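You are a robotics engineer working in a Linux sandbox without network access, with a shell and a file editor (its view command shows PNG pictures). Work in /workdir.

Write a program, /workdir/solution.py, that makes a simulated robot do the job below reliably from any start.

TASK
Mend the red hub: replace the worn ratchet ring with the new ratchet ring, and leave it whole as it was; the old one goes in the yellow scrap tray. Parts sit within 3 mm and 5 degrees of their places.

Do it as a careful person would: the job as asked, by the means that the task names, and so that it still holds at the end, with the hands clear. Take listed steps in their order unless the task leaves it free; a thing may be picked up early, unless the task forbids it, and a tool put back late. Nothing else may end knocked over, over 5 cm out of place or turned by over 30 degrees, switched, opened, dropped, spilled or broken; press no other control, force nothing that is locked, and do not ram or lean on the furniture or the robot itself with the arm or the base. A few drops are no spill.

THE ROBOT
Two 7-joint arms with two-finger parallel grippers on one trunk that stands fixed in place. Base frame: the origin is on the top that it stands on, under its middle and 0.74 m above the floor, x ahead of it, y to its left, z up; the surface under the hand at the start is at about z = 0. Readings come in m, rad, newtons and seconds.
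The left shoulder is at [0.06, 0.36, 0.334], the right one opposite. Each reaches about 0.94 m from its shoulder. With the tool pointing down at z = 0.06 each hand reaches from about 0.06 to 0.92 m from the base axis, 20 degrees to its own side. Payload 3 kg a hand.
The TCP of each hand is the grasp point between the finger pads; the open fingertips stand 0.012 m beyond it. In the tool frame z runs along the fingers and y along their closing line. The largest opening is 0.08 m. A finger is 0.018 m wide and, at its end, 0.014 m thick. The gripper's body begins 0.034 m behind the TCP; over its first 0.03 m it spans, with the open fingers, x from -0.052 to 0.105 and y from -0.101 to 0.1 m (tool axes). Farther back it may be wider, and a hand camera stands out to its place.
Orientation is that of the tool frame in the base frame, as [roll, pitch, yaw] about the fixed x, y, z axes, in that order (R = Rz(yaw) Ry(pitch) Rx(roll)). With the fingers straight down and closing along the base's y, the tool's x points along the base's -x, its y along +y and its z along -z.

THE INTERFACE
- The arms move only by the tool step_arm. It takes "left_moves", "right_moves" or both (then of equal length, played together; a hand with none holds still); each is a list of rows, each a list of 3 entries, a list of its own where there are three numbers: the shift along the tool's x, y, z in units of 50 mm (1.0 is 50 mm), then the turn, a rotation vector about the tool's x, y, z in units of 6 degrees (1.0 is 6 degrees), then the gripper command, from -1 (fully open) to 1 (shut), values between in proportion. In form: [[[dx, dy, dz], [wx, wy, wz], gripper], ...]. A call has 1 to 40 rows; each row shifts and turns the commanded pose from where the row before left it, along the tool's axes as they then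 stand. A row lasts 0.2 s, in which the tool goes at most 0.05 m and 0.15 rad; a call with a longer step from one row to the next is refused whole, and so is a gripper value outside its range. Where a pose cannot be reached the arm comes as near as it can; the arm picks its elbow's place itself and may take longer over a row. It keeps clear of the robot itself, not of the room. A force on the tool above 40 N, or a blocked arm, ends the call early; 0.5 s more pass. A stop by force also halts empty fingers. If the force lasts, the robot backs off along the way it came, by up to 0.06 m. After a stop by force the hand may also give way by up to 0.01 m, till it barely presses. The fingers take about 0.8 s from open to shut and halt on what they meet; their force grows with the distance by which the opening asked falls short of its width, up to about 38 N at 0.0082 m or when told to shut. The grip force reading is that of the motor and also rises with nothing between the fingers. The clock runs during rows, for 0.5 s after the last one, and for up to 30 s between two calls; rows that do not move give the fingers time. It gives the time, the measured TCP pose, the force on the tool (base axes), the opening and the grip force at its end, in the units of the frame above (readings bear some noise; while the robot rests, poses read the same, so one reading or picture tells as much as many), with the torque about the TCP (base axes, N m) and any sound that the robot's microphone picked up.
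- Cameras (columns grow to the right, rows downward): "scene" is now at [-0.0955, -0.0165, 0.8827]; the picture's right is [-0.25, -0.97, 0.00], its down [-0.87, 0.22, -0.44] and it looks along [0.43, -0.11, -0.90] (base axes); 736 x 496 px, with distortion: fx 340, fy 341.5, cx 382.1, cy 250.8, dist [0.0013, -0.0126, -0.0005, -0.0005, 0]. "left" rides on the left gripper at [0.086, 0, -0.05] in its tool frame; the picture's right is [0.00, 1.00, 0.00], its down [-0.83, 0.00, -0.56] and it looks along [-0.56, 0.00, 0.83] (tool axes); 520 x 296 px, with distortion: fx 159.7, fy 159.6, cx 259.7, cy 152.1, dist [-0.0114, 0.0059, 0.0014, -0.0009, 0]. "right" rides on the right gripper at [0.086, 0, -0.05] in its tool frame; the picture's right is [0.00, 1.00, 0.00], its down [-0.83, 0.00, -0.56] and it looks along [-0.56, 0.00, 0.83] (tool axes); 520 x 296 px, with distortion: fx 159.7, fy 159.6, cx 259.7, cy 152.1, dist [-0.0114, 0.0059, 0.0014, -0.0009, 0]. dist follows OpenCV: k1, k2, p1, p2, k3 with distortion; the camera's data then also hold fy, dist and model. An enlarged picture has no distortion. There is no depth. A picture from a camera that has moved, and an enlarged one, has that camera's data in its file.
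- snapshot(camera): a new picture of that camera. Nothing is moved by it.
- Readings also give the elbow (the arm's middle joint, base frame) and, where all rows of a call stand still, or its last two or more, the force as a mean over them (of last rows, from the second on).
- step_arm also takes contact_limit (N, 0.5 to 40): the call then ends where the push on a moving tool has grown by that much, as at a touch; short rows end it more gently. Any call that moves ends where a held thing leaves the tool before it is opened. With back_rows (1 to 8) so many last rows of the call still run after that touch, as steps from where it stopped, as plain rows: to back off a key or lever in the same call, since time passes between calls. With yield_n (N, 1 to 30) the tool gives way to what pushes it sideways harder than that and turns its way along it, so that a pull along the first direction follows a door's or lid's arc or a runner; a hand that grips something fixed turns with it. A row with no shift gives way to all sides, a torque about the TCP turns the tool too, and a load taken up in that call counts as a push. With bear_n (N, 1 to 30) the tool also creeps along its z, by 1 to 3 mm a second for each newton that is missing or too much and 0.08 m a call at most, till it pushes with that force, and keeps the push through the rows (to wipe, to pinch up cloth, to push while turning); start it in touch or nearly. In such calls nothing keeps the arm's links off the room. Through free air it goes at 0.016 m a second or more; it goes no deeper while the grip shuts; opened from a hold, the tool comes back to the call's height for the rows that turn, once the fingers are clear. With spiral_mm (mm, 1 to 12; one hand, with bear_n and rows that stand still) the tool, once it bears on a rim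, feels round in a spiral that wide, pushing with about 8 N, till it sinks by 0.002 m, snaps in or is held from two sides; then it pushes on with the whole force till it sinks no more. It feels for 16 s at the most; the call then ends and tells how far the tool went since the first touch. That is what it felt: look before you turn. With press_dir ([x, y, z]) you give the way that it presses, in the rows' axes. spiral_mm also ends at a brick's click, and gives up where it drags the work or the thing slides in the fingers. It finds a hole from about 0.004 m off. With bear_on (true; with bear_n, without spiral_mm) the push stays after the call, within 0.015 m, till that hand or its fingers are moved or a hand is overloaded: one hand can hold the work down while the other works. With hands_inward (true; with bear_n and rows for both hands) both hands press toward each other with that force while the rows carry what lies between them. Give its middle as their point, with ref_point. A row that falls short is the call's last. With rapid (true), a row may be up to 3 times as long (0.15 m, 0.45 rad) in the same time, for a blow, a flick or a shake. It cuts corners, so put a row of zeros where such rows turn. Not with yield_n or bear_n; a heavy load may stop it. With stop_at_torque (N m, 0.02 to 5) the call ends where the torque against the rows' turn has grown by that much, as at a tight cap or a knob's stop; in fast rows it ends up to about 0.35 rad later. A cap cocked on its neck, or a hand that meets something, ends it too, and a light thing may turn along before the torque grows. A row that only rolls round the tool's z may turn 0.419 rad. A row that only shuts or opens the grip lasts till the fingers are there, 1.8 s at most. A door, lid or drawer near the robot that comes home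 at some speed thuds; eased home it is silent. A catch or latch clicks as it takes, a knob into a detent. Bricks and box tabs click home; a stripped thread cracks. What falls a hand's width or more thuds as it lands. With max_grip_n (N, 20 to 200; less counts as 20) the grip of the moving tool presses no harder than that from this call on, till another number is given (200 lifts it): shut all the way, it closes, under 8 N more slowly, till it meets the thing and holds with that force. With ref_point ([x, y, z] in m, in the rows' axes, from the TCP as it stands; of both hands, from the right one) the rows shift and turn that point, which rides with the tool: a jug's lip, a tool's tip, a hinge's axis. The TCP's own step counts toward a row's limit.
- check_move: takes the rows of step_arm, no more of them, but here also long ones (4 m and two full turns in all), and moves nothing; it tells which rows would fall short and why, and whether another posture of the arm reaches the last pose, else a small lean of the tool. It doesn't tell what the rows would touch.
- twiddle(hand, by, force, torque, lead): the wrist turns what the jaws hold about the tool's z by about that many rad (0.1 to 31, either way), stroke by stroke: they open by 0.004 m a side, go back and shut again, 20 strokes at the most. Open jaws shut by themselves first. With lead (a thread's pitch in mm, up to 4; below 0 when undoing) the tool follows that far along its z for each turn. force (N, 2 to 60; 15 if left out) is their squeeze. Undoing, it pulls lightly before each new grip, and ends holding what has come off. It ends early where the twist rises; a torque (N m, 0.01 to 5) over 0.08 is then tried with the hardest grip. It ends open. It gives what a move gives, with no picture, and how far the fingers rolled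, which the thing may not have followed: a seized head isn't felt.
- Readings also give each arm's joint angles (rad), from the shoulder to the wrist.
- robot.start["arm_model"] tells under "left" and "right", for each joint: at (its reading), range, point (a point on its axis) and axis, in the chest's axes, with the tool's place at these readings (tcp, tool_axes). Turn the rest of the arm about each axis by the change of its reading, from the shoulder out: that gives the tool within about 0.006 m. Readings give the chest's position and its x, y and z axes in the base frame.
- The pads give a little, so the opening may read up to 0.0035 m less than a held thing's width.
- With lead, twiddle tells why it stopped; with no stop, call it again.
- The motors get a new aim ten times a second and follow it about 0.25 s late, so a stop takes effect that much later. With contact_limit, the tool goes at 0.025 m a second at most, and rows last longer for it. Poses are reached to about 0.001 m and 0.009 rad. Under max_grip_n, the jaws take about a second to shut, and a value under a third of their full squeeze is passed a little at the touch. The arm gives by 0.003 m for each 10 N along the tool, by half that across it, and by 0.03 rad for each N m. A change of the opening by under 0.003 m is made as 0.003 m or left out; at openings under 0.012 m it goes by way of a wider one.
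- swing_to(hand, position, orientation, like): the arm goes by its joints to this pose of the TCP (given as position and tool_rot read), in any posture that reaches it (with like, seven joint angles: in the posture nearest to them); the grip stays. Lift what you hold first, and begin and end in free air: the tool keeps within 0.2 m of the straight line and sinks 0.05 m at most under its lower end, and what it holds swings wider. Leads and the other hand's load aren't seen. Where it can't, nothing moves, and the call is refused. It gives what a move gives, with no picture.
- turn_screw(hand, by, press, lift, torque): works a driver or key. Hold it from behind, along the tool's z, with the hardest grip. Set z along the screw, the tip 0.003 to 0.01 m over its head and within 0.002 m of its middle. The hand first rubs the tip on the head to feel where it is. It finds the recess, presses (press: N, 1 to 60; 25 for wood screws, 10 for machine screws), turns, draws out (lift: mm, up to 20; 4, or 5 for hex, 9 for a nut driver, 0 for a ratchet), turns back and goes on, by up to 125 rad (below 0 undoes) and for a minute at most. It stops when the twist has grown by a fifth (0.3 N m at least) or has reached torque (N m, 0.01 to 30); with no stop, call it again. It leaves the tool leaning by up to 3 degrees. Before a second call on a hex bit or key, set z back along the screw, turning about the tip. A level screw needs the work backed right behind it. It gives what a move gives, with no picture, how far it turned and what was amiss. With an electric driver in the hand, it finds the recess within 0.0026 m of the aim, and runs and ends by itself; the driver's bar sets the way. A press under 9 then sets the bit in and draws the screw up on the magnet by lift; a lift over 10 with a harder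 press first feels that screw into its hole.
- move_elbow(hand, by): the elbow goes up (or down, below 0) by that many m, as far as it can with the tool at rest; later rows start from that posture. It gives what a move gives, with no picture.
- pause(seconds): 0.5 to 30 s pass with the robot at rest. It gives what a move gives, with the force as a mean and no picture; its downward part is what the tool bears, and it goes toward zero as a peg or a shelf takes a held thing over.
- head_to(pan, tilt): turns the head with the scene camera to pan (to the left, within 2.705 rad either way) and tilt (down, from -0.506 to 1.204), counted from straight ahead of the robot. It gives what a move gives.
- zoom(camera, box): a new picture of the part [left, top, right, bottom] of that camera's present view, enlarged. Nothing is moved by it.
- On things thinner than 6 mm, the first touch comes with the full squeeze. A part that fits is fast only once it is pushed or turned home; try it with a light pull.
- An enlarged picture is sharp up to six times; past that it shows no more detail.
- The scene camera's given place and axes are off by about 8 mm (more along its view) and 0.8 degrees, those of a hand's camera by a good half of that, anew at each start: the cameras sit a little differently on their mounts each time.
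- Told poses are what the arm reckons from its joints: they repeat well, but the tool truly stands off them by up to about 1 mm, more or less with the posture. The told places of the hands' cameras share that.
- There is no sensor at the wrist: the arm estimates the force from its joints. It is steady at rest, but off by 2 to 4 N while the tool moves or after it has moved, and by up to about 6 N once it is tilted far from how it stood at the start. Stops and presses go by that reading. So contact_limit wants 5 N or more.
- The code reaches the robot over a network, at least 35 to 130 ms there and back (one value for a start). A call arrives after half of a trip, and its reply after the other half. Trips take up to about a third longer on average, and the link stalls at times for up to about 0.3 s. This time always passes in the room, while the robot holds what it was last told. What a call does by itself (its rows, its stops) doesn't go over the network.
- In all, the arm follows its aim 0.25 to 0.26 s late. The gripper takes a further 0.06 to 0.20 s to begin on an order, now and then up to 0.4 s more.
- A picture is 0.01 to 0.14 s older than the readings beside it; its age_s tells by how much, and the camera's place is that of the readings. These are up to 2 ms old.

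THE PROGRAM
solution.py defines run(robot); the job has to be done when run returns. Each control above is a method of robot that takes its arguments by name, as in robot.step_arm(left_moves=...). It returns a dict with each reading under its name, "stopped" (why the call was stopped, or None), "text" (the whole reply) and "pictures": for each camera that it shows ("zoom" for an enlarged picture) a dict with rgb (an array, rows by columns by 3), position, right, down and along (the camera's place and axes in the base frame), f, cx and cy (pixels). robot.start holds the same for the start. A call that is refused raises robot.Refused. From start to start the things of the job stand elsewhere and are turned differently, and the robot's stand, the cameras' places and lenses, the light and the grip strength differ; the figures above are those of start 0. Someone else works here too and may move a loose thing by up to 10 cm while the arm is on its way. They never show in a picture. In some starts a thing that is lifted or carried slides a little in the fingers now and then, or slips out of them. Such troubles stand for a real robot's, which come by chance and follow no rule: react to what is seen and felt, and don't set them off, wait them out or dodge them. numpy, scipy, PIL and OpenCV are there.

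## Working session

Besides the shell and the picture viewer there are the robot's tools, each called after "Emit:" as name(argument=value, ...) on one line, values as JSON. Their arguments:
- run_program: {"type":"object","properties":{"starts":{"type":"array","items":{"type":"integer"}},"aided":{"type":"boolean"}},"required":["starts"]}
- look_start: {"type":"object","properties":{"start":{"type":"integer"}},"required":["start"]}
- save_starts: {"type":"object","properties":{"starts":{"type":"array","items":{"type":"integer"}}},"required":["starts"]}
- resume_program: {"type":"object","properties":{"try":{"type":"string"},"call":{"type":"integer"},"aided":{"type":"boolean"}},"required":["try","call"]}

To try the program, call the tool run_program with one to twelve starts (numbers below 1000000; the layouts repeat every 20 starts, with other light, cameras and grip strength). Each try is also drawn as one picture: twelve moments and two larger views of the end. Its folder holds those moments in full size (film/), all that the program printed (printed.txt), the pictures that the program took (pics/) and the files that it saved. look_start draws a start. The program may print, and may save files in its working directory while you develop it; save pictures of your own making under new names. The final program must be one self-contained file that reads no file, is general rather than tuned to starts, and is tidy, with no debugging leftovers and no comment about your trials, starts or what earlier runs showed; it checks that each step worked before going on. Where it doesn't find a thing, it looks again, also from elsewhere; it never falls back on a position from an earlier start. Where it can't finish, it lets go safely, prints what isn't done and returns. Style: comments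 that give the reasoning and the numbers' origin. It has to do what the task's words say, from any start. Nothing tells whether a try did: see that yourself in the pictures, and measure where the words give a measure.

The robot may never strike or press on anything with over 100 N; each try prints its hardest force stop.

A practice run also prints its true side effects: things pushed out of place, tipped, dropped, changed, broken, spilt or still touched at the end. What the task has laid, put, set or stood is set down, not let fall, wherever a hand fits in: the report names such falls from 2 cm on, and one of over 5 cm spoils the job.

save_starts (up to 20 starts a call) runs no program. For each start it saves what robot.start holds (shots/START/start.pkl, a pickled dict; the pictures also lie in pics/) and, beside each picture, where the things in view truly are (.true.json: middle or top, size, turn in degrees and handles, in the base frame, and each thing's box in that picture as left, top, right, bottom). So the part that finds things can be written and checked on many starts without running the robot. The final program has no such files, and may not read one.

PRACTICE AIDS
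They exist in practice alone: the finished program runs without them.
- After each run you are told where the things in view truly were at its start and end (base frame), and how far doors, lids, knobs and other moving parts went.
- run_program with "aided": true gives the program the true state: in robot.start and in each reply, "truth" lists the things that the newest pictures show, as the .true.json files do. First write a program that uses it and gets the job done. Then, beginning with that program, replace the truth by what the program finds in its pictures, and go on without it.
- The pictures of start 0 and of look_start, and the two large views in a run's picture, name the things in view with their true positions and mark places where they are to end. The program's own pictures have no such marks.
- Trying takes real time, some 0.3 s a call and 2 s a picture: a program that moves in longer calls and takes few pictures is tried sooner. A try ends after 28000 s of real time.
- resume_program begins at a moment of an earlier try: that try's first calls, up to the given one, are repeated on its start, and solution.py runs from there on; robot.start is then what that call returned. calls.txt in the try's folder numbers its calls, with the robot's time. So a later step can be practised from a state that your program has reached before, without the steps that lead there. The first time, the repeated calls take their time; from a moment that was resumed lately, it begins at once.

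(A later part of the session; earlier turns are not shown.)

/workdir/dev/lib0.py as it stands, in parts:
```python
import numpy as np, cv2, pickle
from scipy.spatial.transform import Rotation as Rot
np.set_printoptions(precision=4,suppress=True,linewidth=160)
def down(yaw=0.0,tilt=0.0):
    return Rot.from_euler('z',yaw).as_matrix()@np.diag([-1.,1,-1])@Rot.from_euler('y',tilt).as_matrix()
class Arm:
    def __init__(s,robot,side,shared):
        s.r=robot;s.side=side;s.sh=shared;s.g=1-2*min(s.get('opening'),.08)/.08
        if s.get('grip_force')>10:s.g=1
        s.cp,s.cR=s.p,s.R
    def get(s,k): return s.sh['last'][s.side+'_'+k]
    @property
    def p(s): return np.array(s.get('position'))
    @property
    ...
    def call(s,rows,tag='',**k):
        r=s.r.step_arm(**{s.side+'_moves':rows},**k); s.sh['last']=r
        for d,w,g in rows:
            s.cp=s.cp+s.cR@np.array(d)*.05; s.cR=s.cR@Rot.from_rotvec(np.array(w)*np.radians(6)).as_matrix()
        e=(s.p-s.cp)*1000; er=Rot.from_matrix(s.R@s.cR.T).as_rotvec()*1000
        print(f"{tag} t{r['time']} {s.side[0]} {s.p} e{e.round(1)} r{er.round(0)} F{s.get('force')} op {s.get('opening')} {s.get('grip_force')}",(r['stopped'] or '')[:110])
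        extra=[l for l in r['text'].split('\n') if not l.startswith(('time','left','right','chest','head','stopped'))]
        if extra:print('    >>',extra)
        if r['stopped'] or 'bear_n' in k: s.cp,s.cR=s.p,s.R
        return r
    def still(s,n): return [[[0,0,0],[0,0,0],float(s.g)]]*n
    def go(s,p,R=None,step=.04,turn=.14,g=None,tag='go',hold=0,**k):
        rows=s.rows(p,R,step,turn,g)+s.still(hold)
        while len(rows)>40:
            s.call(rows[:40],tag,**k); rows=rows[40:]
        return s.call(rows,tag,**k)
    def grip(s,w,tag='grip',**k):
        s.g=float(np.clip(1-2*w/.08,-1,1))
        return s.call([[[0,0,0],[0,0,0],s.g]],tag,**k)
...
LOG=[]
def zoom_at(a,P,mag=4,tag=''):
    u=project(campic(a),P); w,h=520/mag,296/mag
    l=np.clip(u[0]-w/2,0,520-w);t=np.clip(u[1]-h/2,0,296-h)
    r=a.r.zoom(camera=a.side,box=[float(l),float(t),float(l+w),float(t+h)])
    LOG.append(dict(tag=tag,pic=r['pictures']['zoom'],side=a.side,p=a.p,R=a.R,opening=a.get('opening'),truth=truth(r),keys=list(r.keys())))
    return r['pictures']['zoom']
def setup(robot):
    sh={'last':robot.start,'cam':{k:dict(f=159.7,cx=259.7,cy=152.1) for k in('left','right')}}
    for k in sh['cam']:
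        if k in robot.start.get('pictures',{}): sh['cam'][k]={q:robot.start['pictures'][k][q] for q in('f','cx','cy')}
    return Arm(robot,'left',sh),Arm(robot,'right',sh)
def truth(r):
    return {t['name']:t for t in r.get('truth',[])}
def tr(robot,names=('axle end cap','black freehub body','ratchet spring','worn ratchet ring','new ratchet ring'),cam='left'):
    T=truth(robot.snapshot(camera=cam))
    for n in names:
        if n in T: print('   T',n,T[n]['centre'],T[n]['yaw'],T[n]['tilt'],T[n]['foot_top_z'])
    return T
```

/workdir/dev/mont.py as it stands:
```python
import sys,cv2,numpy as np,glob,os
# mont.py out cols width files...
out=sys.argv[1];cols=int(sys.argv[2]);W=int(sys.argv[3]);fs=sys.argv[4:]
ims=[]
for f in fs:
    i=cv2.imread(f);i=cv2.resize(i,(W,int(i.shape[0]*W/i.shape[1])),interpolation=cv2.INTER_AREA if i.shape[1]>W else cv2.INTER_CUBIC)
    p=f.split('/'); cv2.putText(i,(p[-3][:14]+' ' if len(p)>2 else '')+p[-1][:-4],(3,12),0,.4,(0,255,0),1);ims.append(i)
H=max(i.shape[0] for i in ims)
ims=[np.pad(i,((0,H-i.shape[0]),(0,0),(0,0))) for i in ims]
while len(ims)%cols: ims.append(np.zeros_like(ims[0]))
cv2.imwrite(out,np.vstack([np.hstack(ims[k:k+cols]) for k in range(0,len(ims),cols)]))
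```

View /workdir/m.png

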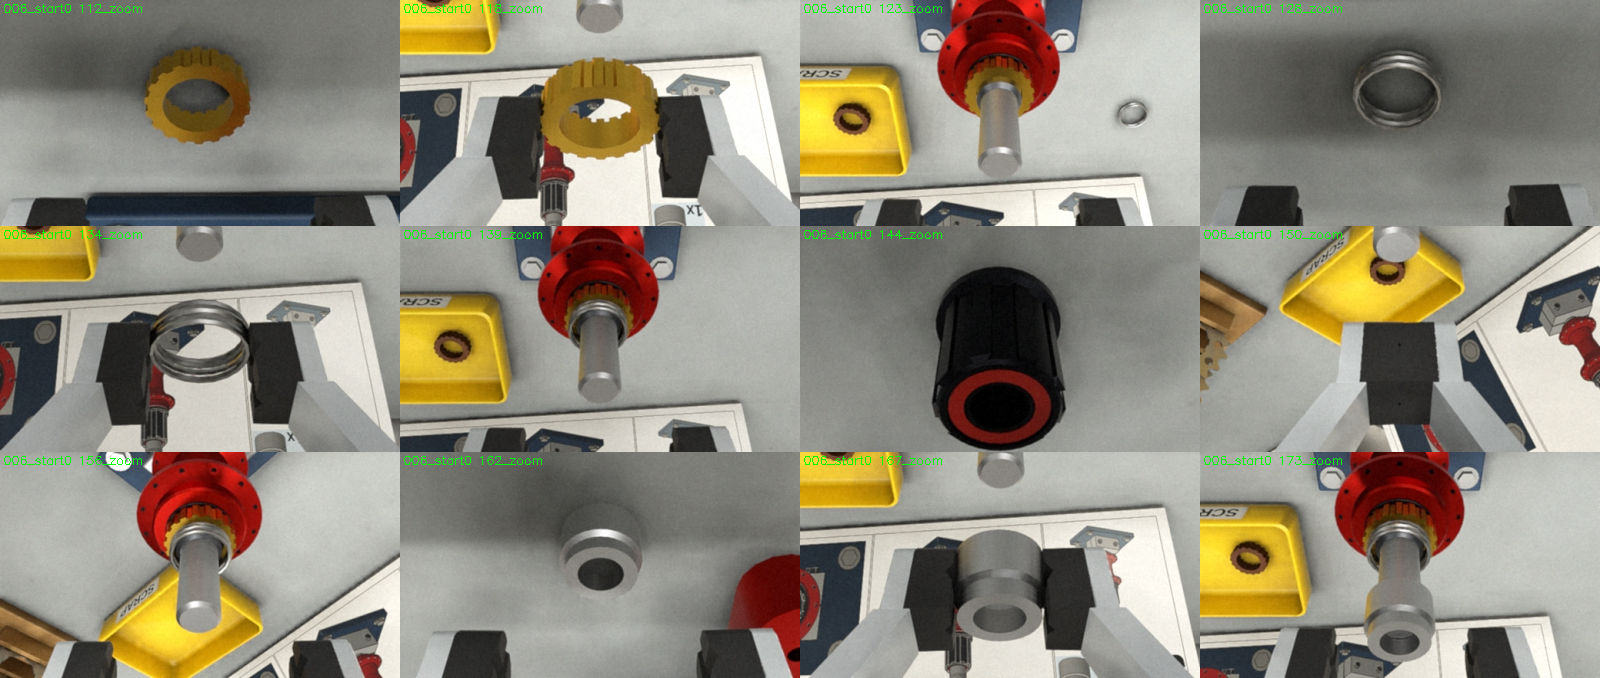

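```bash
cd /workdir; sed -n '/t14[4-9]/,/t164/p' runs/006_start0/printed.txt | grep -v '   T' | cut -c1-230; python3 dev/mont.py m.png 3 500 runs/006_start0/film/0[7-9]*.png runs/006_start0/film/1*.png
```

```text
grip t144.0 l [ 0.3117 -0.1654  0.1429] e[ 0.7 -0.4  1.9] r[5. 2. 6.] F[1.2, -0.5, 0.8] op 0.0424 0.1 
go t145.0 l [ 0.3098 -0.1655  0.2023] e[-0.2 -0.5  2.3] r[5. 2. 6.] F[0.0, -0.7, 0.3] op 0.0424 0.1 
go t145.8 l [ 0.3103 -0.1652  0.2373] e[ 0.3 -0.2  2.3] r[5. 2. 6.] F[0.4, -0.6, 0.1] op 0.0424 0.1 
go t147.6 l [ 0.2002 -0.0648  0.2372] e[ 0.2 -0.8  2.2] r[-0. -3.  2.] F[0.2, -0.5, 0.2] op 0.0564 0.1 
go t149.1 l [ 0.1998 -0.0644  0.0742] e[-0.2 -0.4  2.2] r[ 7. -1.  4.] F[1.3, -0.5, 1.5] op 0.0564 0.2 
go t150.7 l [ 0.1998 -0.0637  0.0343] e[-0.2  0.3  2.3] r[ 5. -0.  4.] F[0.6, -0.9, 0.0] op 0.0564 0.1 
grip t151.8 l [ 0.1999 -0.0637  0.0344] e[-0.1  0.3  2.4] r[ 5. -0.  4.] F[0.4, -0.7, 0.2] op 0.0348 38.2 
go t153.1 l [ 0.2    -0.064   0.1663] e[  0.   -0.  -68.7] r[ 4. -1.  4.] F[0.9, -0.1, -0.3] op 0.0 29.0 stopped in row 4 (left hand): the held thing left the tool; the commanded pose is now the measured one
go t154.6 l [ 0.3113 -0.1648  0.2151] e[0.3 0.2 0.1] r[2. 4. 2.] F[1.5, -0.3, -1.0] op 0.0 29.1 
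insert t158.8 l [ 0.3103 -0.1655  0.1823] e[-0.7 -0.5 32.3] r[0. 3. 2.] F[-0.1, -0.8, 0.6] op 0.0 29.5 stopped in row 18 (left hand): the force on the tool changed by as much as was asked; the commanded pose now l
bear t161.4 l [ 0.3103 -0.1655  0.1823] e[0. 0. 0.] r[ 0. -3. -0.] F[-2.5, 3.3, 11.6] op 0.0 29.8 
grip t162.9 l [ 0.3101 -0.1656  0.1822] e[-0.2 -0.1 -0.1] r[1. 5. 0.] F[-0.5, -1.1, -0.1] op 0.0523 0.0 
go t163.7 l [ 0.3108 -0.1639  0.1949] e[ 0.8  1.1 -5.1] r[ 0.  3. -5.] F[0.5, -0.3, 0.2] op 0.0523 0.1 
go t164.7 l [ 0.3103 -0.1645  0.2301] e[ 0.3  0.5 -4.9] r[-1.  1. -5.] F[0.3, -1.3, 0.3] op 0.0523 0.1 
```

```bash
cd /workdir
python3 - <<'E'
s=open('/workdir/dev/lib0.py').read()
s=s.replace("import numpy as np, cv2, pickle","import numpy as np, cv2, pickle\nOUT=open('out.txt','w')\ndef print(*a): OUT.write(' '.join(map(str,a))+'\\n'); OUT.flush()")
s=s.replace("if r['stopped'] or 'bear_n' in k: s.cp,s.cR=s.p,s.R","""if r['stopped'] or 'bear_n' in k: s.cp,s.cR=s.p,s.R
        elif tag not in('pull','press','grip'):
            w=1 if np.abs(e).max()>1.5 else .5
            s.cp=s.cp+w*e/1000; s.cR=Rot.from_rotvec(er/1000*.5).as_matrix()@s.cR
        if r['stopped'] and 'left the tool' in r['stopped']: raise Lost(tag)""")
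s=s.replace("class Arm:","class Lost(Exception): pass\nclass Arm:")
s=s.replace("'head','stopped')","'head','stopped','stops')")
open('/workdir/dev/lib0.py','w').write(s)
E
cat > dev/e5.py <<'E'
N=dict(cap='axle end cap',body='black freehub body',spring='ratchet spring',worn='worn ratchet ring',new='new ratchet ring')
def run(robot):
    try: job(robot)
    except Lost as e:
        print('EVENT lost'); print(robot.pause(seconds=3)['text'][-200:]); T=tr(robot,cam='scene')
        a=A[0]; a.go(a.p*[1,1,0]+[0,0,.25])
        t=T.get(N[A[1]])
        if t:
            c=np.array(t['centre']); print('EVENT lies',A[1],t)
            a.go([c[0],c[1],.25]); zoom_at(a,c,5,'lost '+A[1])
    finally: pickle.dump(LOG,open('log.pkl','wb'))
A=[None,None]
def job(robot):
    L,Rr=setup(robot)
    T=truth(robot.start); hub=np.array(T['axle end cap']['centre']); x,y=hub[:2]
    ring=np.array(T['new ratchet ring']['centre']); tray=hub*[1,1,0]+[.11,-.145,0]
    a,b=(L,Rr) if y<-.06 else (Rr,L); A[0]=a
    b.go([.3,.62*(1 if b is L else -1),.42])
    Y=down(0)
    a.go([x,y,.36],Y)
    for w in(.08,.03):
        a.grip(w); zoom_at(a,a.p,2.2,'fingers')
    a.grip(.08)
    for yaw,tilt,off in((0,0,[0,0,.22]),(-1.2,0,[0,0,.22]),(1.2,0,[0,0,.22]),(0,.4,[0.0,0,.26])):
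        a.go(np.array([x,y,0])+off,down(yaw,tilt),hold=2)
        zoom_at(a,[x,y,.11],2.2,'cal')
    a.go([x,y,.22],Y,g=0)
    spots=[]
    for ang,r in((180,.13),(140,.15),(105,.14),(215,.13),(70,.15),(160,.2)):
        p=hub[:2]+r*np.array([np.cos(np.radians(ang)),np.sin(np.radians(ang))])
        if np.linalg.norm(p-ring[:2])>.06 and np.linalg.norm(p-[.06,-.36])>.25 and p[0]>.12: spots.append(p)
    def radial(p):
        al=np.arctan2(p[1]-y,p[0]-x)%(2*np.pi)
        if al<.5: al=.7
        return down(al-np.pi)
    def inhand(name,tag):
        zoom_at(a,a.p-[0,0,.008],3.5,'held '+name); t=LOG[-1]['truth'].get(N[name])
        if t: print('EVENT hand',name,tag,((a.R.T@(t['centre']-a.p))*1000).round(0),'tilt',t['tilt'],'op',a.get('opening'))
    def off(z,name,w):
        A[1]=name
        a.go([x,y,z+.02],Y,g=1-2*(w+.016)/.08); a.go([x,y,z],Y,step=.005)
        a.grip(0)
        a.go(a.cp+[0,0,.012],step=.002,hold=1,tag='pull'); a.go([x,y,.22],Y,step=.02)
        inhand(name,'off')
    def put(z,spot,name,w,R):
        a.go([*spot[:2],.22],R)
        a.go([*spot[:2],z+.02],R); inhand(name,'down'); a.go([*spot[:2],z-.004],R,step=.002,contact_limit=5)
        a.grip(w+.016)
        a.go([*spot[:2],.22],R); a.go([x,y,.22],Y); zoom_at(a,[x,y,.14],3,'hub after off '+name)
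    def on(spot,z,zh,name,w):
        A[1]=name
        for i in range(3):
            R=radial(spot)
            a.go([*spot[:2],.22],R,g=1-2*(w+.02)/.08)
            a.go([*spot[:2],z+.05],R); zoom_at(a,[*spot[:2],.01],3,'table '+name)
            t=LOG[-1]['truth'].get(N[name]) or truth(robot.snapshot(camera='scene')).get(N[name])
            if t is None or np.linalg.norm(t['centre'][:2]-spot[:2])<.004: break
            print('EVENT moved',name,spot,t); spot=np.array(t['centre']); a.go(a.cp*[1,1,0]+[0,0,.22])
        if t: spot=np.array(t['centre'])
        a.go([*spot[:2],z],R,step=.01); a.grip(0); inhand(name,'grip')
        a.go([*spot[:2],.22],R); a.go([x,y,.22],Y)
        inhand(name,'on')
        a.go([x,y,zh],Y,step=.002,contact_limit=6,tag='insert')
        if name=='cap':
            for i in range(4): a.go(a.cp-[0,0,.0025],Y,step=.001,hold=2,tag='press')
            a.go(a.cp+[0,0,.007],Y,tag='press')
        a.grip(w+.016); a.go([x,y,.22],Y); zoom_at(a,[x,y,.14],3,'hub after on '+name)
    off(.174,'cap',.022);put(.014,spots[0],'cap',.022,radial(spots[0]))
    off(.150,'body',.036);put(.030,spots[1],'body',.036,radial(spots[1]))
    off(.1425,'spring',.026);put(.0135,spots[2],'spring',.026,radial(spots[2]))
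    off(.1375,'worn',.03)
    t=truth(robot.snapshot(camera='scene')).get('yellow scrap tray')
    if t and np.linalg.norm(t['centre'][:2]-tray[:2])>.003: print('EVENT tray moved',tray,t); tray=np.array(t['centre'])
    if y>-.25: put(.0215,tray+[-.01,.02,0],'worn',.03,down(.3))
    else: put(.0175,spots[3],'worn',.03,radial(spots[3]))
    on(ring,.0165,.137,'new',.03)
    on(spots[2],.0135,.142,'spring',.026)
    on(spots[1],.03,.149,'body',.036)
    on(spots[0],.016,.174,'cap',.022)
    tr(robot,cam=a.side); print('EVENT done')
E
cat dev/lib0.py dev/e5.py > solution.py
```

```text
(no output)
```

Emit:
run_program(starts=[1,2,3,5,8,10,11,17], aided=true)

```text
start 1: the program ran to its end; ended at 206 s after 138 calls; force stops 2, the hardest at 167 N; side effects: none; picture: runs/007_start1/film.png
truly, at the start (base frame, m): new ratchet ring middle [0.362, -0.123, 0.005], turned 10.0 degrees; black freehub body middle [0.26, -0.215, 0.14], turned -90.0 degrees; axle end cap middle [0.26, -0.215, 0.168], turned -90.0 degrees; scrap top [0.37, -0.36, 0.004], turned -90.0 degrees; seventeen-tooth sprocket middle [0.281, -0.485, 0.046], turned 180.0 degrees; twenty-one-tooth sprocket middle [0.282, -0.525, 0.054], turned 180.0 degrees; hub service leaflet middle [0.564, -0.238, 0.133], turned -98.0 degrees; sprocket cluster middle [0.28, -0.606, 0.072], turned 90.0 degrees; yellow scrap tray middle [0.37, -0.36, 0.015], turned -90.0 degrees; fifteen-tooth sprocket middle [0.28, -0.564, 0.042], turned -90.0 degrees; bike computer middle [0.44, 0.04, 0.009], turned -90.0 degrees; sprocket holder middle [0.28, -0.565, 0.019], turned -90.0 degrees; nineteen-tooth sprocket middle [0.282, -0.645, 0.05], turned 180.0 degrees; short silver riser middle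 [0.33, 0.04, 0.005], turned -90.0 degrees
truly, at the end (base frame, m): ratchet spring middle [0.36, -0.34, 0.017], turned -73.0 degrees; black freehub body middle [0.26, -0.215, 0.138], turned 59.0 degrees; axle end cap middle [0.072, -0.244, 0.008], turned -122.0 degrees; worn ratchet ring middle [0.36, -0.34, 0.009], turned -73.0 degrees; scrap top [0.37, -0.36, 0.004], turned -90.0 degrees; tall red riser middle [0.21, 0.04, 0.01], turned -90.0 degrees; short silver riser middle [0.33, 0.04, 0.005], turned -90.0 degrees; white arm cup middle [0.215, 0.127, 0.01], turned -90.0 degrees; sprocket cluster middle [0.28, -0.606, 0.072], turned 90.0 degrees; nineteen-tooth sprocket middle [0.282, -0.645, 0.05], turned 180.0 degrees; grey arm pad middle [0.34, 0.127, 0.011], turned -90.0 degrees; twenty-one-tooth sprocket middle [0.282, -0.525, 0.054], turned 180.0 degrees; yellow scrap tray middle [0.37, -0.36, 0.015], turned -90.0 degrees; fifteen-tooth sprocket middle [0.28, -0.564, 0.042], turned -90.0 degrees; bike computer middle [0.44, 0.04, 0.009], turned -90.0 degrees; seventeen-tooth sprocket middle [0.281, -0.485, 0.046], turned 180.0 degrees

start 2: the program ran to its end; ended at 57 s after 43 calls; force stops 0; side effects: none; picture: runs/007_start2/film.png
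truly, at the start (base frame, m): new ratchet ring middle [0.433, 0.129, 0.005], turned -129.0 degrees; black freehub body middle [0.31, 0.035, 0.14], turned -90.0 degrees; axle end cap middle [0.31, 0.035, 0.168], turned -90.0 degrees; scrap top [0.42, -0.11, 0.004], turned -90.0 degrees; hub service leaflet middle [0.625, -0.04, 0.133], turned -91.0 degrees; bike computer middle [0.49, 0.29, 0.009], turned -90.0 degrees; twenty-one-tooth sprocket middle [0.332, -0.275, 0.054], turned 180.0 degrees; seventeen-tooth sprocket middle [0.331, -0.235, 0.046], turned 180.0 degrees; sprocket cluster middle [0.33, -0.356, 0.072], turned 90.0 degrees; yellow scrap tray middle [0.42, -0.11, 0.015], turned -90.0 degrees
truly, at the end (base frame, m): new ratchet ring middle [0.433, 0.129, 0.005], turned -129.0 degrees; black freehub body middle [0.193, 0.133, 0.02], turned -141.0 degrees; axle end cap middle [0.18, 0.036, 0.008], turned -90.0 degrees; worn ratchet ring middle [0.31, 0.035, 0.124], turned -90.0 degrees; scrap top [0.42, -0.11, 0.004], turned -90.0 degrees; tall red riser middle [0.26, 0.29, 0.01], turned -90.0 degrees; short silver riser middle [0.38, 0.29, 0.005], turned -90.0 degrees; white arm cup middle [0.265, 0.377, 0.01], turned -90.0 degrees; grey arm pad middle [0.39, 0.377, 0.011], turned -90.0 degrees; yellow scrap tray middle [0.42, -0.11, 0.015], turned -90.0 degrees; bike computer middle [0.49, 0.29, 0.009], turned -90.0 degrees; bar extension middle [0.364, 0.465, 0.042], turned -90.0 degrees; seventeen-tooth sprocket middle [0.331, -0.235, 0.046], turned 180.0 degrees; orange shift button middle [0.485, 0.585, 0.012], turned -90.0 degrees

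start 3: the program crashed; ended at 50 s after 36 calls; force stops 0; side effects: hs freehub is still touched; picture: runs/007_start3/film.png
truly, at the start (base frame, m): new ratchet ring middle [0.218, -0.089, 0.005], turned -163.0 degrees; black freehub body middle [0.31, -0.215, 0.14], turned -90.0 degrees; axle end cap middle [0.31, -0.215, 0.168], turned -90.0 degrees; scrap top [0.42, -0.36, 0.004], turned -90.0 degrees; sprocket cluster middle [0.33, -0.606, 0.072], turned 90.0 degrees; twenty-one-tooth sprocket middle [0.332, -0.525, 0.054], turned 180.0 degrees; seventeen-tooth sprocket middle [0.331, -0.485, 0.046], turned 180.0 degrees; fifteen-tooth sprocket middle [0.33, -0.564, 0.042], turned -90.0 degrees; nineteen-tooth sprocket middle [0.332, -0.645, 0.05], turned 180.0 degrees; hub service leaflet middle [0.636, -0.233, 0.133], turned -91.0 degrees; sprocket holder middle [0.33, -0.565, 0.019], turned -90.0 degrees; bike computer middle [0.49, 0.04, 0.009], turned -90.0 degrees
truly, at the end (base frame, m): new ratchet ring middle [0.218, -0.089, 0.005], turned -163.0 degrees; ratchet spring middle [0.31, -0.215, 0.132], turned -90.0 degrees; black freehub body middle [0.31, -0.215, 0.209], turned -90.0 degrees; axle end cap middle [0.362, -0.073, 0.008], turned 160.0 degrees; worn ratchet ring middle [0.31, -0.215, 0.124], turned -90.0 degrees; scrap top [0.42, -0.36, 0.004], turned -90.0 degrees; yellow scrap tray middle [0.42, -0.36, 0.015], turned -90.0 degrees; seventeen-tooth sprocket middle [0.331, -0.485, 0.046], turned 180.0 degrees; tall red riser middle [0.26, 0.04, 0.01], turned -90.0 degrees; short silver riser middle [0.38, 0.04, 0.005], turned -90.0 degrees; hub service leaflet middle [0.636, -0.233, 0.133], turned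 -91.0 degrees; sprocket cluster middle [0.33, -0.606, 0.072], turned 90.0 degrees; twenty-one-tooth sprocket middle [0.332, -0.525, 0.054], turned 180.0 degrees; nineteen-tooth sprocket middle [0.332, -0.645, 0.05], turned 180.0 degrees; bike computer middle [0.49, 0.04, 0.009], turned -90.0 degrees; fifteen-tooth sprocket middle [0.33, -0.564, 0.042], turned -90.0 degrees
Traceback (most recent call last):
  File "solution.py", line 80, in run
    try: job(robot)
         ~~~^^^^^^^
  File "solution.py", line 146, in job
    off(.150,'body',.036);put(.030,spots[1],'body',.036,radial(spots[1]))
                                   ~~~~~^^^
IndexError: list index out of range

start 5: the program ran to its end; ended at 207 s after 142 calls; force stops 0; side effects: none; picture: runs/007_start5/film.png
truly, at the start (base frame, m): new ratchet ring middle [0.168, -0.006, 0.005], turned 180.0 degrees; black freehub body middle [0.26, 0.085, 0.14], turned -90.0 degrees; axle end cap middle [0.26, 0.085, 0.168], turned -90.0 degrees; scrap top [0.37, -0.06, 0.004], turned -90.0 degrees; hub service leaflet middle [0.557, 0.004, 0.133], turned -83.0 degrees; yellow scrap tray middle [0.37, -0.06, 0.015], turned -90.0 degrees; seventeen-tooth sprocket middle [0.281, -0.185, 0.046], turned 180.0 degrees; twenty-one-tooth sprocket middle [0.282, -0.225, 0.054], turned 180.0 degrees; bike computer middle [0.44, 0.34, 0.009], turned -90.0 degrees; sprocket cluster middle [0.28, -0.306, 0.072], turned 90.0 degrees; fifteen-tooth sprocket middle [0.28, -0.264, 0.042], turned -90.0 degrees
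truly, at the end (base frame, m): new ratchet ring middle [0.26, 0.086, 0.124], turned 135.0 degrees; ratchet spring middle [0.223, 0.196, 0.004], turned -167.0 degrees; black freehub body middle [0.129, 0.188, 0.02], turned -128.0 degrees; axle end cap middle [0.26, 0.085, 0.17], turned -90.0 degrees; worn ratchet ring middle [0.363, -0.038, 0.009], turned -78.0 degrees; scrap top [0.37, -0.06, 0.004], turned -90.0 degrees; yellow scrap tray middle [0.37, -0.06, 0.015], turned -90.0 degrees; seventeen-tooth sprocket middle [0.281, -0.185, 0.046], turned 180.0 degrees; hub service leaflet middle [0.557, 0.004, 0.133], turned -83.0 degrees; tall red riser middle [0.21, 0.34, 0.01], turned -90.0 degrees; short silver riser middle [0.33, 0.34, 0.005], turned -90.0 degrees; twenty-one-tooth sprocket middle [0.282, -0.225, 0.054], turned 180.0 degrees; bike computer middle [0.44, 0.34, 0.009], turned -90.0 degrees; fifteen-tooth sprocket middle [0.28, -0.264, 0.042], turned -90.0 degrees; white arm cup middle [0.215, 0.427, 0.01], turned -90.0 degrees; grey arm pad middle [0.34, 0.427, 0.011], turned -90.0 degrees

start 8: the program crashed; ended at 46 s after 36 calls; force stops 0; side effects: hs freehub is still touched; picture: runs/007_start8/film.png
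truly, at the start (base frame, m): new ratchet ring middle [0.331, -0.07, 0.005], turned -160.0 degrees; black freehub body middle [0.31, -0.215, 0.14], turned -90.0 degrees; axle end cap middle [0.31, -0.215, 0.168], turned -90.0 degrees; scrap top [0.42, -0.36, 0.004], turned -90.0 degrees; twenty-one-tooth sprocket middle [0.332, -0.525, 0.054], turned 180.0 degrees; seventeen-tooth sprocket middle [0.331, -0.485, 0.046], turned 180.0 degrees; sprocket cluster middle [0.33, -0.606, 0.072], turned 90.0 degrees; fifteen-tooth sprocket middle [0.33, -0.564, 0.042], turned -90.0 degrees; nineteen-tooth sprocket middle [0.332, -0.645, 0.05], turned 180.0 degrees; sprocket holder middle [0.33, -0.565, 0.019], turned -90.0 degrees; yellow scrap tray middle [0.42, -0.36, 0.015], turned -90.0 degrees; hub service leaflet middle [0.615, -0.271, 0.133], turned -85.0 degrees; bike computer middle [0.49, 0.04, 0.009], turned -90.0 degrees; short silver riser middle [0.38, 0.04, 0.005], turned -90.0 degrees
truly, at the end (base frame, m): new ratchet ring middle [0.331, -0.07, 0.005], turned -160.0 degrees; ratchet spring middle [0.31, -0.215, 0.132], turned -90.0 degrees; black freehub body middle [0.31, -0.215, 0.209], turned -90.0 degrees; axle end cap middle [0.195, -0.119, 0.008], turned -130.0 degrees; worn ratchet ring middle [0.31, -0.215, 0.124], turned -90.0 degrees; scrap top [0.42, -0.36, 0.004], turned -90.0 degrees; yellow scrap tray middle [0.42, -0.36, 0.015], turned -90.0 degrees; seventeen-tooth sprocket middle [0.331, -0.485, 0.046], turned 180.0 degrees; hub service leaflet middle [0.615, -0.271, 0.133], turned -85.0 degrees; tall red riser middle [0.26, 0.04, 0.01], turned -90.0 degrees; short silver riser middle [0.38, 0.04, 0.005], turned -90.0 degrees;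 sprocket cluster middle [0.33, -0.606, 0.072], turned 90.0 degrees; twenty-one-tooth sprocket middle [0.332, -0.525, 0.054], turned 180.0 degrees; nineteen-tooth sprocket middle [0.332, -0.645, 0.05], turned 180.0 degrees; bike computer middle [0.49, 0.04, 0.009], turned -90.0 degrees; fifteen-tooth sprocket middle [0.33, -0.564, 0.042], turned -90.0 degrees
Traceback (most recent call last):
  File "solution.py", line 80, in run
    try: job(robot)
         ~~~^^^^^^^
  File "solution.py", line 146, in job
    off(.150,'body',.036);put(.030,spots[1],'body',.036,radial(spots[1]))
                                   ~~~~~^^^
IndexError: list index out of range

start 10: the program ran to its end; ended at 182 s after 132 calls; force stops 0; side effects: none; picture: runs/007_start10/film.png
truly, at the start (base frame, m): new ratchet ring middle [0.189, -0.042, 0.005], turned 88.0 degrees; black freehub body middle [0.31, -0.115, 0.14], turned -90.0 degrees; axle end cap middle [0.31, -0.115, 0.168], turned -90.0 degrees; scrap top [0.42, -0.26, 0.004], turned -90.0 degrees; sprocket cluster middle [0.33, -0.506, 0.072], turned 90.0 degrees; nineteen-tooth sprocket middle [0.332, -0.545, 0.05], turned 180.0 degrees; twenty-one-tooth sprocket middle [0.332, -0.425, 0.054], turned 180.0 degrees; fifteen-tooth sprocket middle [0.33, -0.465, 0.042], turned -90.0 degrees; cassette leaflet middle [0.633, -0.655, 0.133], turned -90.0 degrees; hub service leaflet middle [0.633, -0.121, 0.133], turned -90.0 degrees; seventeen-tooth sprocket middle [0.331, -0.385, 0.046], turned 180.0 degrees; sprocket holder middle [0.33, -0.465, 0.019], turned -90.0 degrees; bike computer middle [0.49, 0.14, 0.009], turned -90.0 degrees; short silver riser middle [0.38, 0.14, 0.005],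 turned -90.0 degrees; yellow scrap tray middle [0.42, -0.26, 0.015], turned -90.0 degrees
truly, at the end (base frame, m): new ratchet ring middle [0.31, -0.115, 0.124], turned 125.0 degrees; ratchet spring middle [0.311, -0.116, 0.132], turned -89.0 degrees; black freehub body middle [0.456, -0.059, 0.019], turned -54.0 degrees; axle end cap middle [0.18, -0.115, 0.008], turned -89.0 degrees; worn ratchet ring middle [0.41, -0.24, 0.009], turned -73.0 degrees; scrap top [0.42, -0.26, 0.004], turned -90.0 degrees; yellow scrap tray middle [0.42, -0.26, 0.015], turned -90.0 degrees; seventeen-tooth sprocket middle [0.331, -0.385, 0.046], turned 180.0 degrees; tall red riser middle [0.26, 0.14, 0.01], turned -90.0 degrees; short silver riser middle [0.38, 0.14, 0.005], turned -90.0 degrees; hub service leaflet middle [0.633, -0.121, 0.133], turned -90.0 degrees; twenty-one-tooth sprocket middle [0.332, -0.425, 0.054], turned 180.0 degrees; sprocket cluster middle [0.33, -0.506, 0.072], turned 90.0 degrees; bike computer middle [0.49, 0.14, 0.009], turned -90.0 degrees; nineteen-tooth sprocket middle [0.332, -0.545, 0.05], turned 180.0 degrees; fifteen-tooth sprocket middle [0.33, -0.465, 0.042], turned -90.0 degrees

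start 11: the program ran to its end; ended at 197 s after 132 calls; force stops 0; side effects: none; picture: runs/007_start11/film.png
truly, at the start (base frame, m): new ratchet ring middle [0.26, -0.046, 0.005], turned -178.0 degrees; black freehub body middle [0.31, 0.035, 0.14], turned -90.0 degrees; axle end cap middle [0.31, 0.035, 0.168], turned -90.0 degrees; scrap top [0.42, -0.11, 0.004], turned -90.0 degrees; cassette leaflet middle [0.634, -0.505, 0.133], turned -90.0 degrees; hub service leaflet middle [0.626, -0.059, 0.133], turned -89.0 degrees; sprocket cluster middle [0.33, -0.356, 0.072], turned 90.0 degrees; twenty-one-tooth sprocket middle [0.332, -0.275, 0.054], turned 180.0 degrees; nineteen-tooth sprocket middle [0.332, -0.395, 0.05], turned 180.0 degrees; fifteen-tooth sprocket middle [0.33, -0.314, 0.042], turned -90.0 degrees; seventeen-tooth sprocket middle [0.331, -0.235, 0.046], turned 180.0 degrees; bike computer middle [0.49, 0.29, 0.009], turned -90.0 degrees
truly, at the end (base frame, m): black freehub body middle [0.31, 0.035, 0.14], turned -89.0 degrees; axle end cap middle [0.18, 0.035, 0.008], turned -90.0 degrees; worn ratchet ring middle [0.41, -0.09, 0.009], turned -73.0 degrees; scrap top [0.42, -0.11, 0.004], turned -90.0 degrees; yellow scrap tray middle [0.42, -0.11, 0.015], turned -90.0 degrees; seventeen-tooth sprocket middle [0.331, -0.235, 0.046], turned 180.0 degrees; tall red riser middle [0.26, 0.29, 0.01], turned -90.0 degrees; short silver riser middle [0.38, 0.29, 0.005], turned -90.0 degrees; hub service leaflet middle [0.626, -0.059, 0.133], turned -89.0 degrees; twenty-one-tooth sprocket middle [0.332, -0.275, 0.054], turned 180.0 degrees; bike computer middle [0.49, 0.29, 0.009], turned -90.0 degrees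; fifteen-tooth sprocket middle [0.33, -0.314, 0.042], turned -90.0 degrees; white arm cup middle [0.265, 0.377, 0.01], turned -90.0 degrees; grey arm pad middle [0.39, 0.377, 0.011], turned -90.0 degrees; sprocket holder middle [0.33, -0.315, 0.019], turned -90.0 degrees; sprocket cluster middle [0.33, -0.356, 0.072], turned 90.0 degrees

start 17: the program crashed; ended at 73 s after 50 calls; force stops 0; side effects: hs spring is still touched; picture: runs/007_start17/film.png
truly, at the start (base frame, m): new ratchet ring middle [0.205, -0.152, 0.005], turned 124.0 degrees; black freehub body middle [0.31, -0.265, 0.14], turned -90.0 degrees; axle end cap middle [0.31, -0.265, 0.168], turned -90.0 degrees; scrap top [0.42, -0.41, 0.004], turned -90.0 degrees; seventeen-tooth sprocket middle [0.331, -0.535, 0.046], turned 180.0 degrees; yellow scrap tray middle [0.42, -0.41, 0.015], turned -90.0 degrees; twenty-one-tooth sprocket middle [0.332, -0.575, 0.054], turned 180.0 degrees; hub service leaflet middle [0.618, -0.316, 0.133], turned -91.0 degrees; fifteen-tooth sprocket middle [0.33, -0.614, 0.042], turned -90.0 degrees; sprocket cluster middle [0.33, -0.656, 0.072], turned 90.0 degrees; sprocket holder middle [0.33, -0.615, 0.019], turned -90.0 degrees; bike computer middle [0.49, -0.01, 0.009], turned -90.0 degrees
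truly, at the end (base frame, m): new ratchet ring middle [0.205, -0.152, 0.005], turned 124.0 degrees; ratchet spring middle [0.31, -0.265, 0.209], turned -90.0 degrees; black freehub body middle [0.361, -0.124, 0.02], turned 160.0 degrees; axle end cap middle [0.274, -0.13, 0.008], turned -165.0 degrees; worn ratchet ring middle [0.31, -0.265, 0.124], turned -90.0 degrees; scrap top [0.42, -0.41, 0.004], turned -90.0 degrees; yellow scrap tray middle [0.42, -0.41, 0.015], turned -90.0 degrees; seventeen-tooth sprocket middle [0.331, -0.535, 0.046], turned 180.0 degrees; hub service leaflet middle [0.618, -0.316, 0.133], turned -91.0 degrees; tall red riser middle [0.26, -0.01, 0.01], turned -90.0 degrees; short silver riser middle [0.38, -0.01, 0.005], turned -90.0 degrees; sprocket cluster middle [0.33, -0.656, 0.072], turned 90.0 degrees; twenty-one-tooth sprocket middle [0.332, -0.575, 0.054], turned 180.0 degrees; bike computer middle [0.49, -0.01, 0.009], turned -90.0 degrees; nineteen-tooth sprocket middle [0.332, -0.695, 0.05], turned 180.0 degrees; fifteen-tooth sprocket middle [0.33, -0.614, 0.042], turned -90.0 degrees
Traceback (most recent call last):
  File "solution.py", line 80, in run
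    try: job(robot)
         ~~~^^^^^^^
  File "solution.py", line 147, in job
    off(.1425,'spring',.026);put(.0135,spots[2],'spring',.026,radial(spots[2]))
                                       ~~~~~^^^
IndexError: list index out of range
```

```bash
cd /workdir; for d in $(ls -d runs/* | tail -8); do echo $d; grep -E 'EVENT|left the tool|limit at|heard|short|block' $d/out.txt | sed 's/EVENT //; s/hand //; s/ tilt / t/; s/op 0.0/o/' | cut -c1-200 | tr '\n' '|' | tr -s ' '; echo; done
```

```text
runs/007_start1
 >> ['heard: pop']|cap off [-0. 0. 5.] t0 o211|cap down [0. 0. 5.] t0 o211|body off [-133. -10. 81.] t0 o|body down [-140. 18. -89.] t0 o|worn off [-0. 1. 13.] t0 o287|worn down [-0. 0. 13.] t0 o287|new grip [ 1. -0. 11.] t0 o284|new on [ 1. 0. 12.] t0 o284|moved body [ 0.2238 -0.0798] {'name': 'black freehub body', 'centre': [0.26, -0.215, 0.138], 'size': [0.04, 0.04, 0.04], 'yaw': -79.0, 'tilt': 0, 'foot_top_z': [0.118, 0.158]}|go t156.2 l [ 0.2604 -0.2152 0.1359] e[ 0.4 -0.2 55.9] r[1. 1. 1.] F[0.3, -1.6, 2.5] o558 0.1 stopped in row 4 (left hand): the force on the tool passed its limit at 167 N (the readings are from afte|go t157.4 l [ 0.2605 -0.2161 0.136 ] e[ 0.5 -1.1 106. ] r[-21. -3. 0.] F[-0.9, -0.8, 2.1] o558 0.0 stopped in row 3 (left hand): the force on the tool passed its limit at 49 N (the readings are |body grip [ 0. -1. -2.] t1 o347|body on [ 1. 0. -3.] t1 o347|cap grip [-0. 0. 8.] t0 o211|cap on [0. 0. 9.] t1 o211| >> ['heard: thud']|done|
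runs/007_start10
 >> ['heard: pop']|cap off [ 0. -0. 6.] t0 o211|cap down [ 0. -0. 6.] t0 o211|body off [-0. 1. 11.] t0 o347|body down [-0. 0. 10.] t0 o347|spring off [-0. -0. 10.] t0 o244|spring down [ 0. 0. 10.] t0 o244|worn off [ 1. -0. 13.] t0 o287|worn down [ 1. 0. 13.] t0 o287|new grip [-1. 0. 12.] t0 o287|new on [-1. 0. 12.] t0 o287|spring grip [-0. -0. 10.] t0 o244|spring on [-0. 0. 10.] t0 o244|body grip [ 0. -0. 10.] t0 o347|body on [0. 0. 9.] t0 o347| >> ['heard: thud']|cap grip [109. 2. 206.] t0 o|cap on [130. 1. 212.] t0 o|done|
runs/007_start11
 >> ['heard: pop']|cap off [-0. 0. 6.] t0 o211|cap down [-0. 0. 6.] t0 o211|body off [-0. -0. 9.] t0 o347|body down [ 0. -0. 10.] t0 o347|spring off [-0. 0. 12.] t0 o244|spring down [-0. -0. 11.] t0 o244|worn off [ 1. -1. 13.] t0 o287|worn down [-0. 0. 14.] t1 o287|new grip [ 0. 0. 11.] t0 o287|new on [ 0. -0. 12.] t0 o287|spring grip [ 1. 0. 10.] t0 o244|spring on [ 1. -0. 10.] t0 o244|body grip [ 1. 1. 10.] t0 o347|body on [ 1. 0. 10.] t0 o347|cap grip [ 54. -0. 211.] t0 o|cap on [128. -0. 212.] t0 o|done|
runs/007_start17
 >> ['heard: pop']|cap off [ 0. -0. 6.] t0 o212|cap down [1. 0. 5.] t0 o212|body off [-1. -0. 11.] t0 o348|body down [ 0. -0. 10.] t0 o348|spring off [-0. 0. 11.] t0 o244|
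runs/007_start2
 >> ['heard: pop']|cap off [0. 0. 6.] t0 o212|cap down [0. 0. 6.] t0 o212|body off [ 0. 1. 18.] t0 o342|go t51.0 r [0.1957 0.1317 0.1558] e[ 0.6 0.3 105.8] r[-4. 4. -0.] F[0.8, -0.3, 0.3] o 28.7 stopped in row 2 (right hand): the held thing left the tool; the commanded pose is now the measured one| >> ['heard: thud']|lost|lies body {'name': 'black freehub body', 'centre': [0.193, 0.133, 0.02], 'size': [0.04, 0.04, 0.04], 'yaw': -141.0, 'tilt': 0, 'foot_top_z': [0.0, 0.04]}|
runs/007_start3
 >> ['heard: pop']|cap off [1. 1. 5.] t0 o211|cap down [ 2. -0. 5.] t0 o211|body off [-0. -0. 10.] t0 o347|
runs/007_start5
 >> ['heard: pop']|cap off [-0. 1. 6.] t0 o213|cap down [-0. 0. 6.] t0 o213|body off [-1. 0. 11.] t0 o347|body down [ 0. 0. 11.] t0 o347|spring off [-0. 1. 12.] t0 o245|spring down [ 0. -1. 11.] t0 o245| >> ['heard: thud']|worn off [-1. 1. 13.] t0 o287|worn down [-1. 0. 15.] t0 o287|new grip [-0. 0. 12.] t0 o287|new on [ 1. 1. 11.] t0 o287|moved spring [0.2238 0.2202] {'name': 'ratchet spring', 'centre': [0.223, 0.196, 0.004], 'size': [0.026, 0.026, 0.007], 'yaw': -167.0, 'tilt': 0, 'foot_top_z': [0.0, 0.007]}|spring grip [ 1. 0. 211.] t0 o|spring on [ 36. 110. 216.] t0 o|moved body [0.1451 0.1814] {'name': 'black freehub body', 'centre': [0.129, 0.188, 0.02], 'size': [0.04, 0.04, 0.04], 'yaw': -128.0, 'tilt': 0, 'foot_top_z': [0.0, 0.04]}|body grip [ 4. -1. 71.] t0 o|body on [131. 103. 200.] t0 o|cap grip [0. 1. 8.] t0 o213|cap on [-0. 1. 7.] t0 o213|done|
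runs/007_start8
 >> ['heard: pop']|cap off [ 1. -1. 6.] t0 o211|cap down [ 0. -1. 5.] t0 o211|body off [-1. -0. 11.] t0 o347|
```

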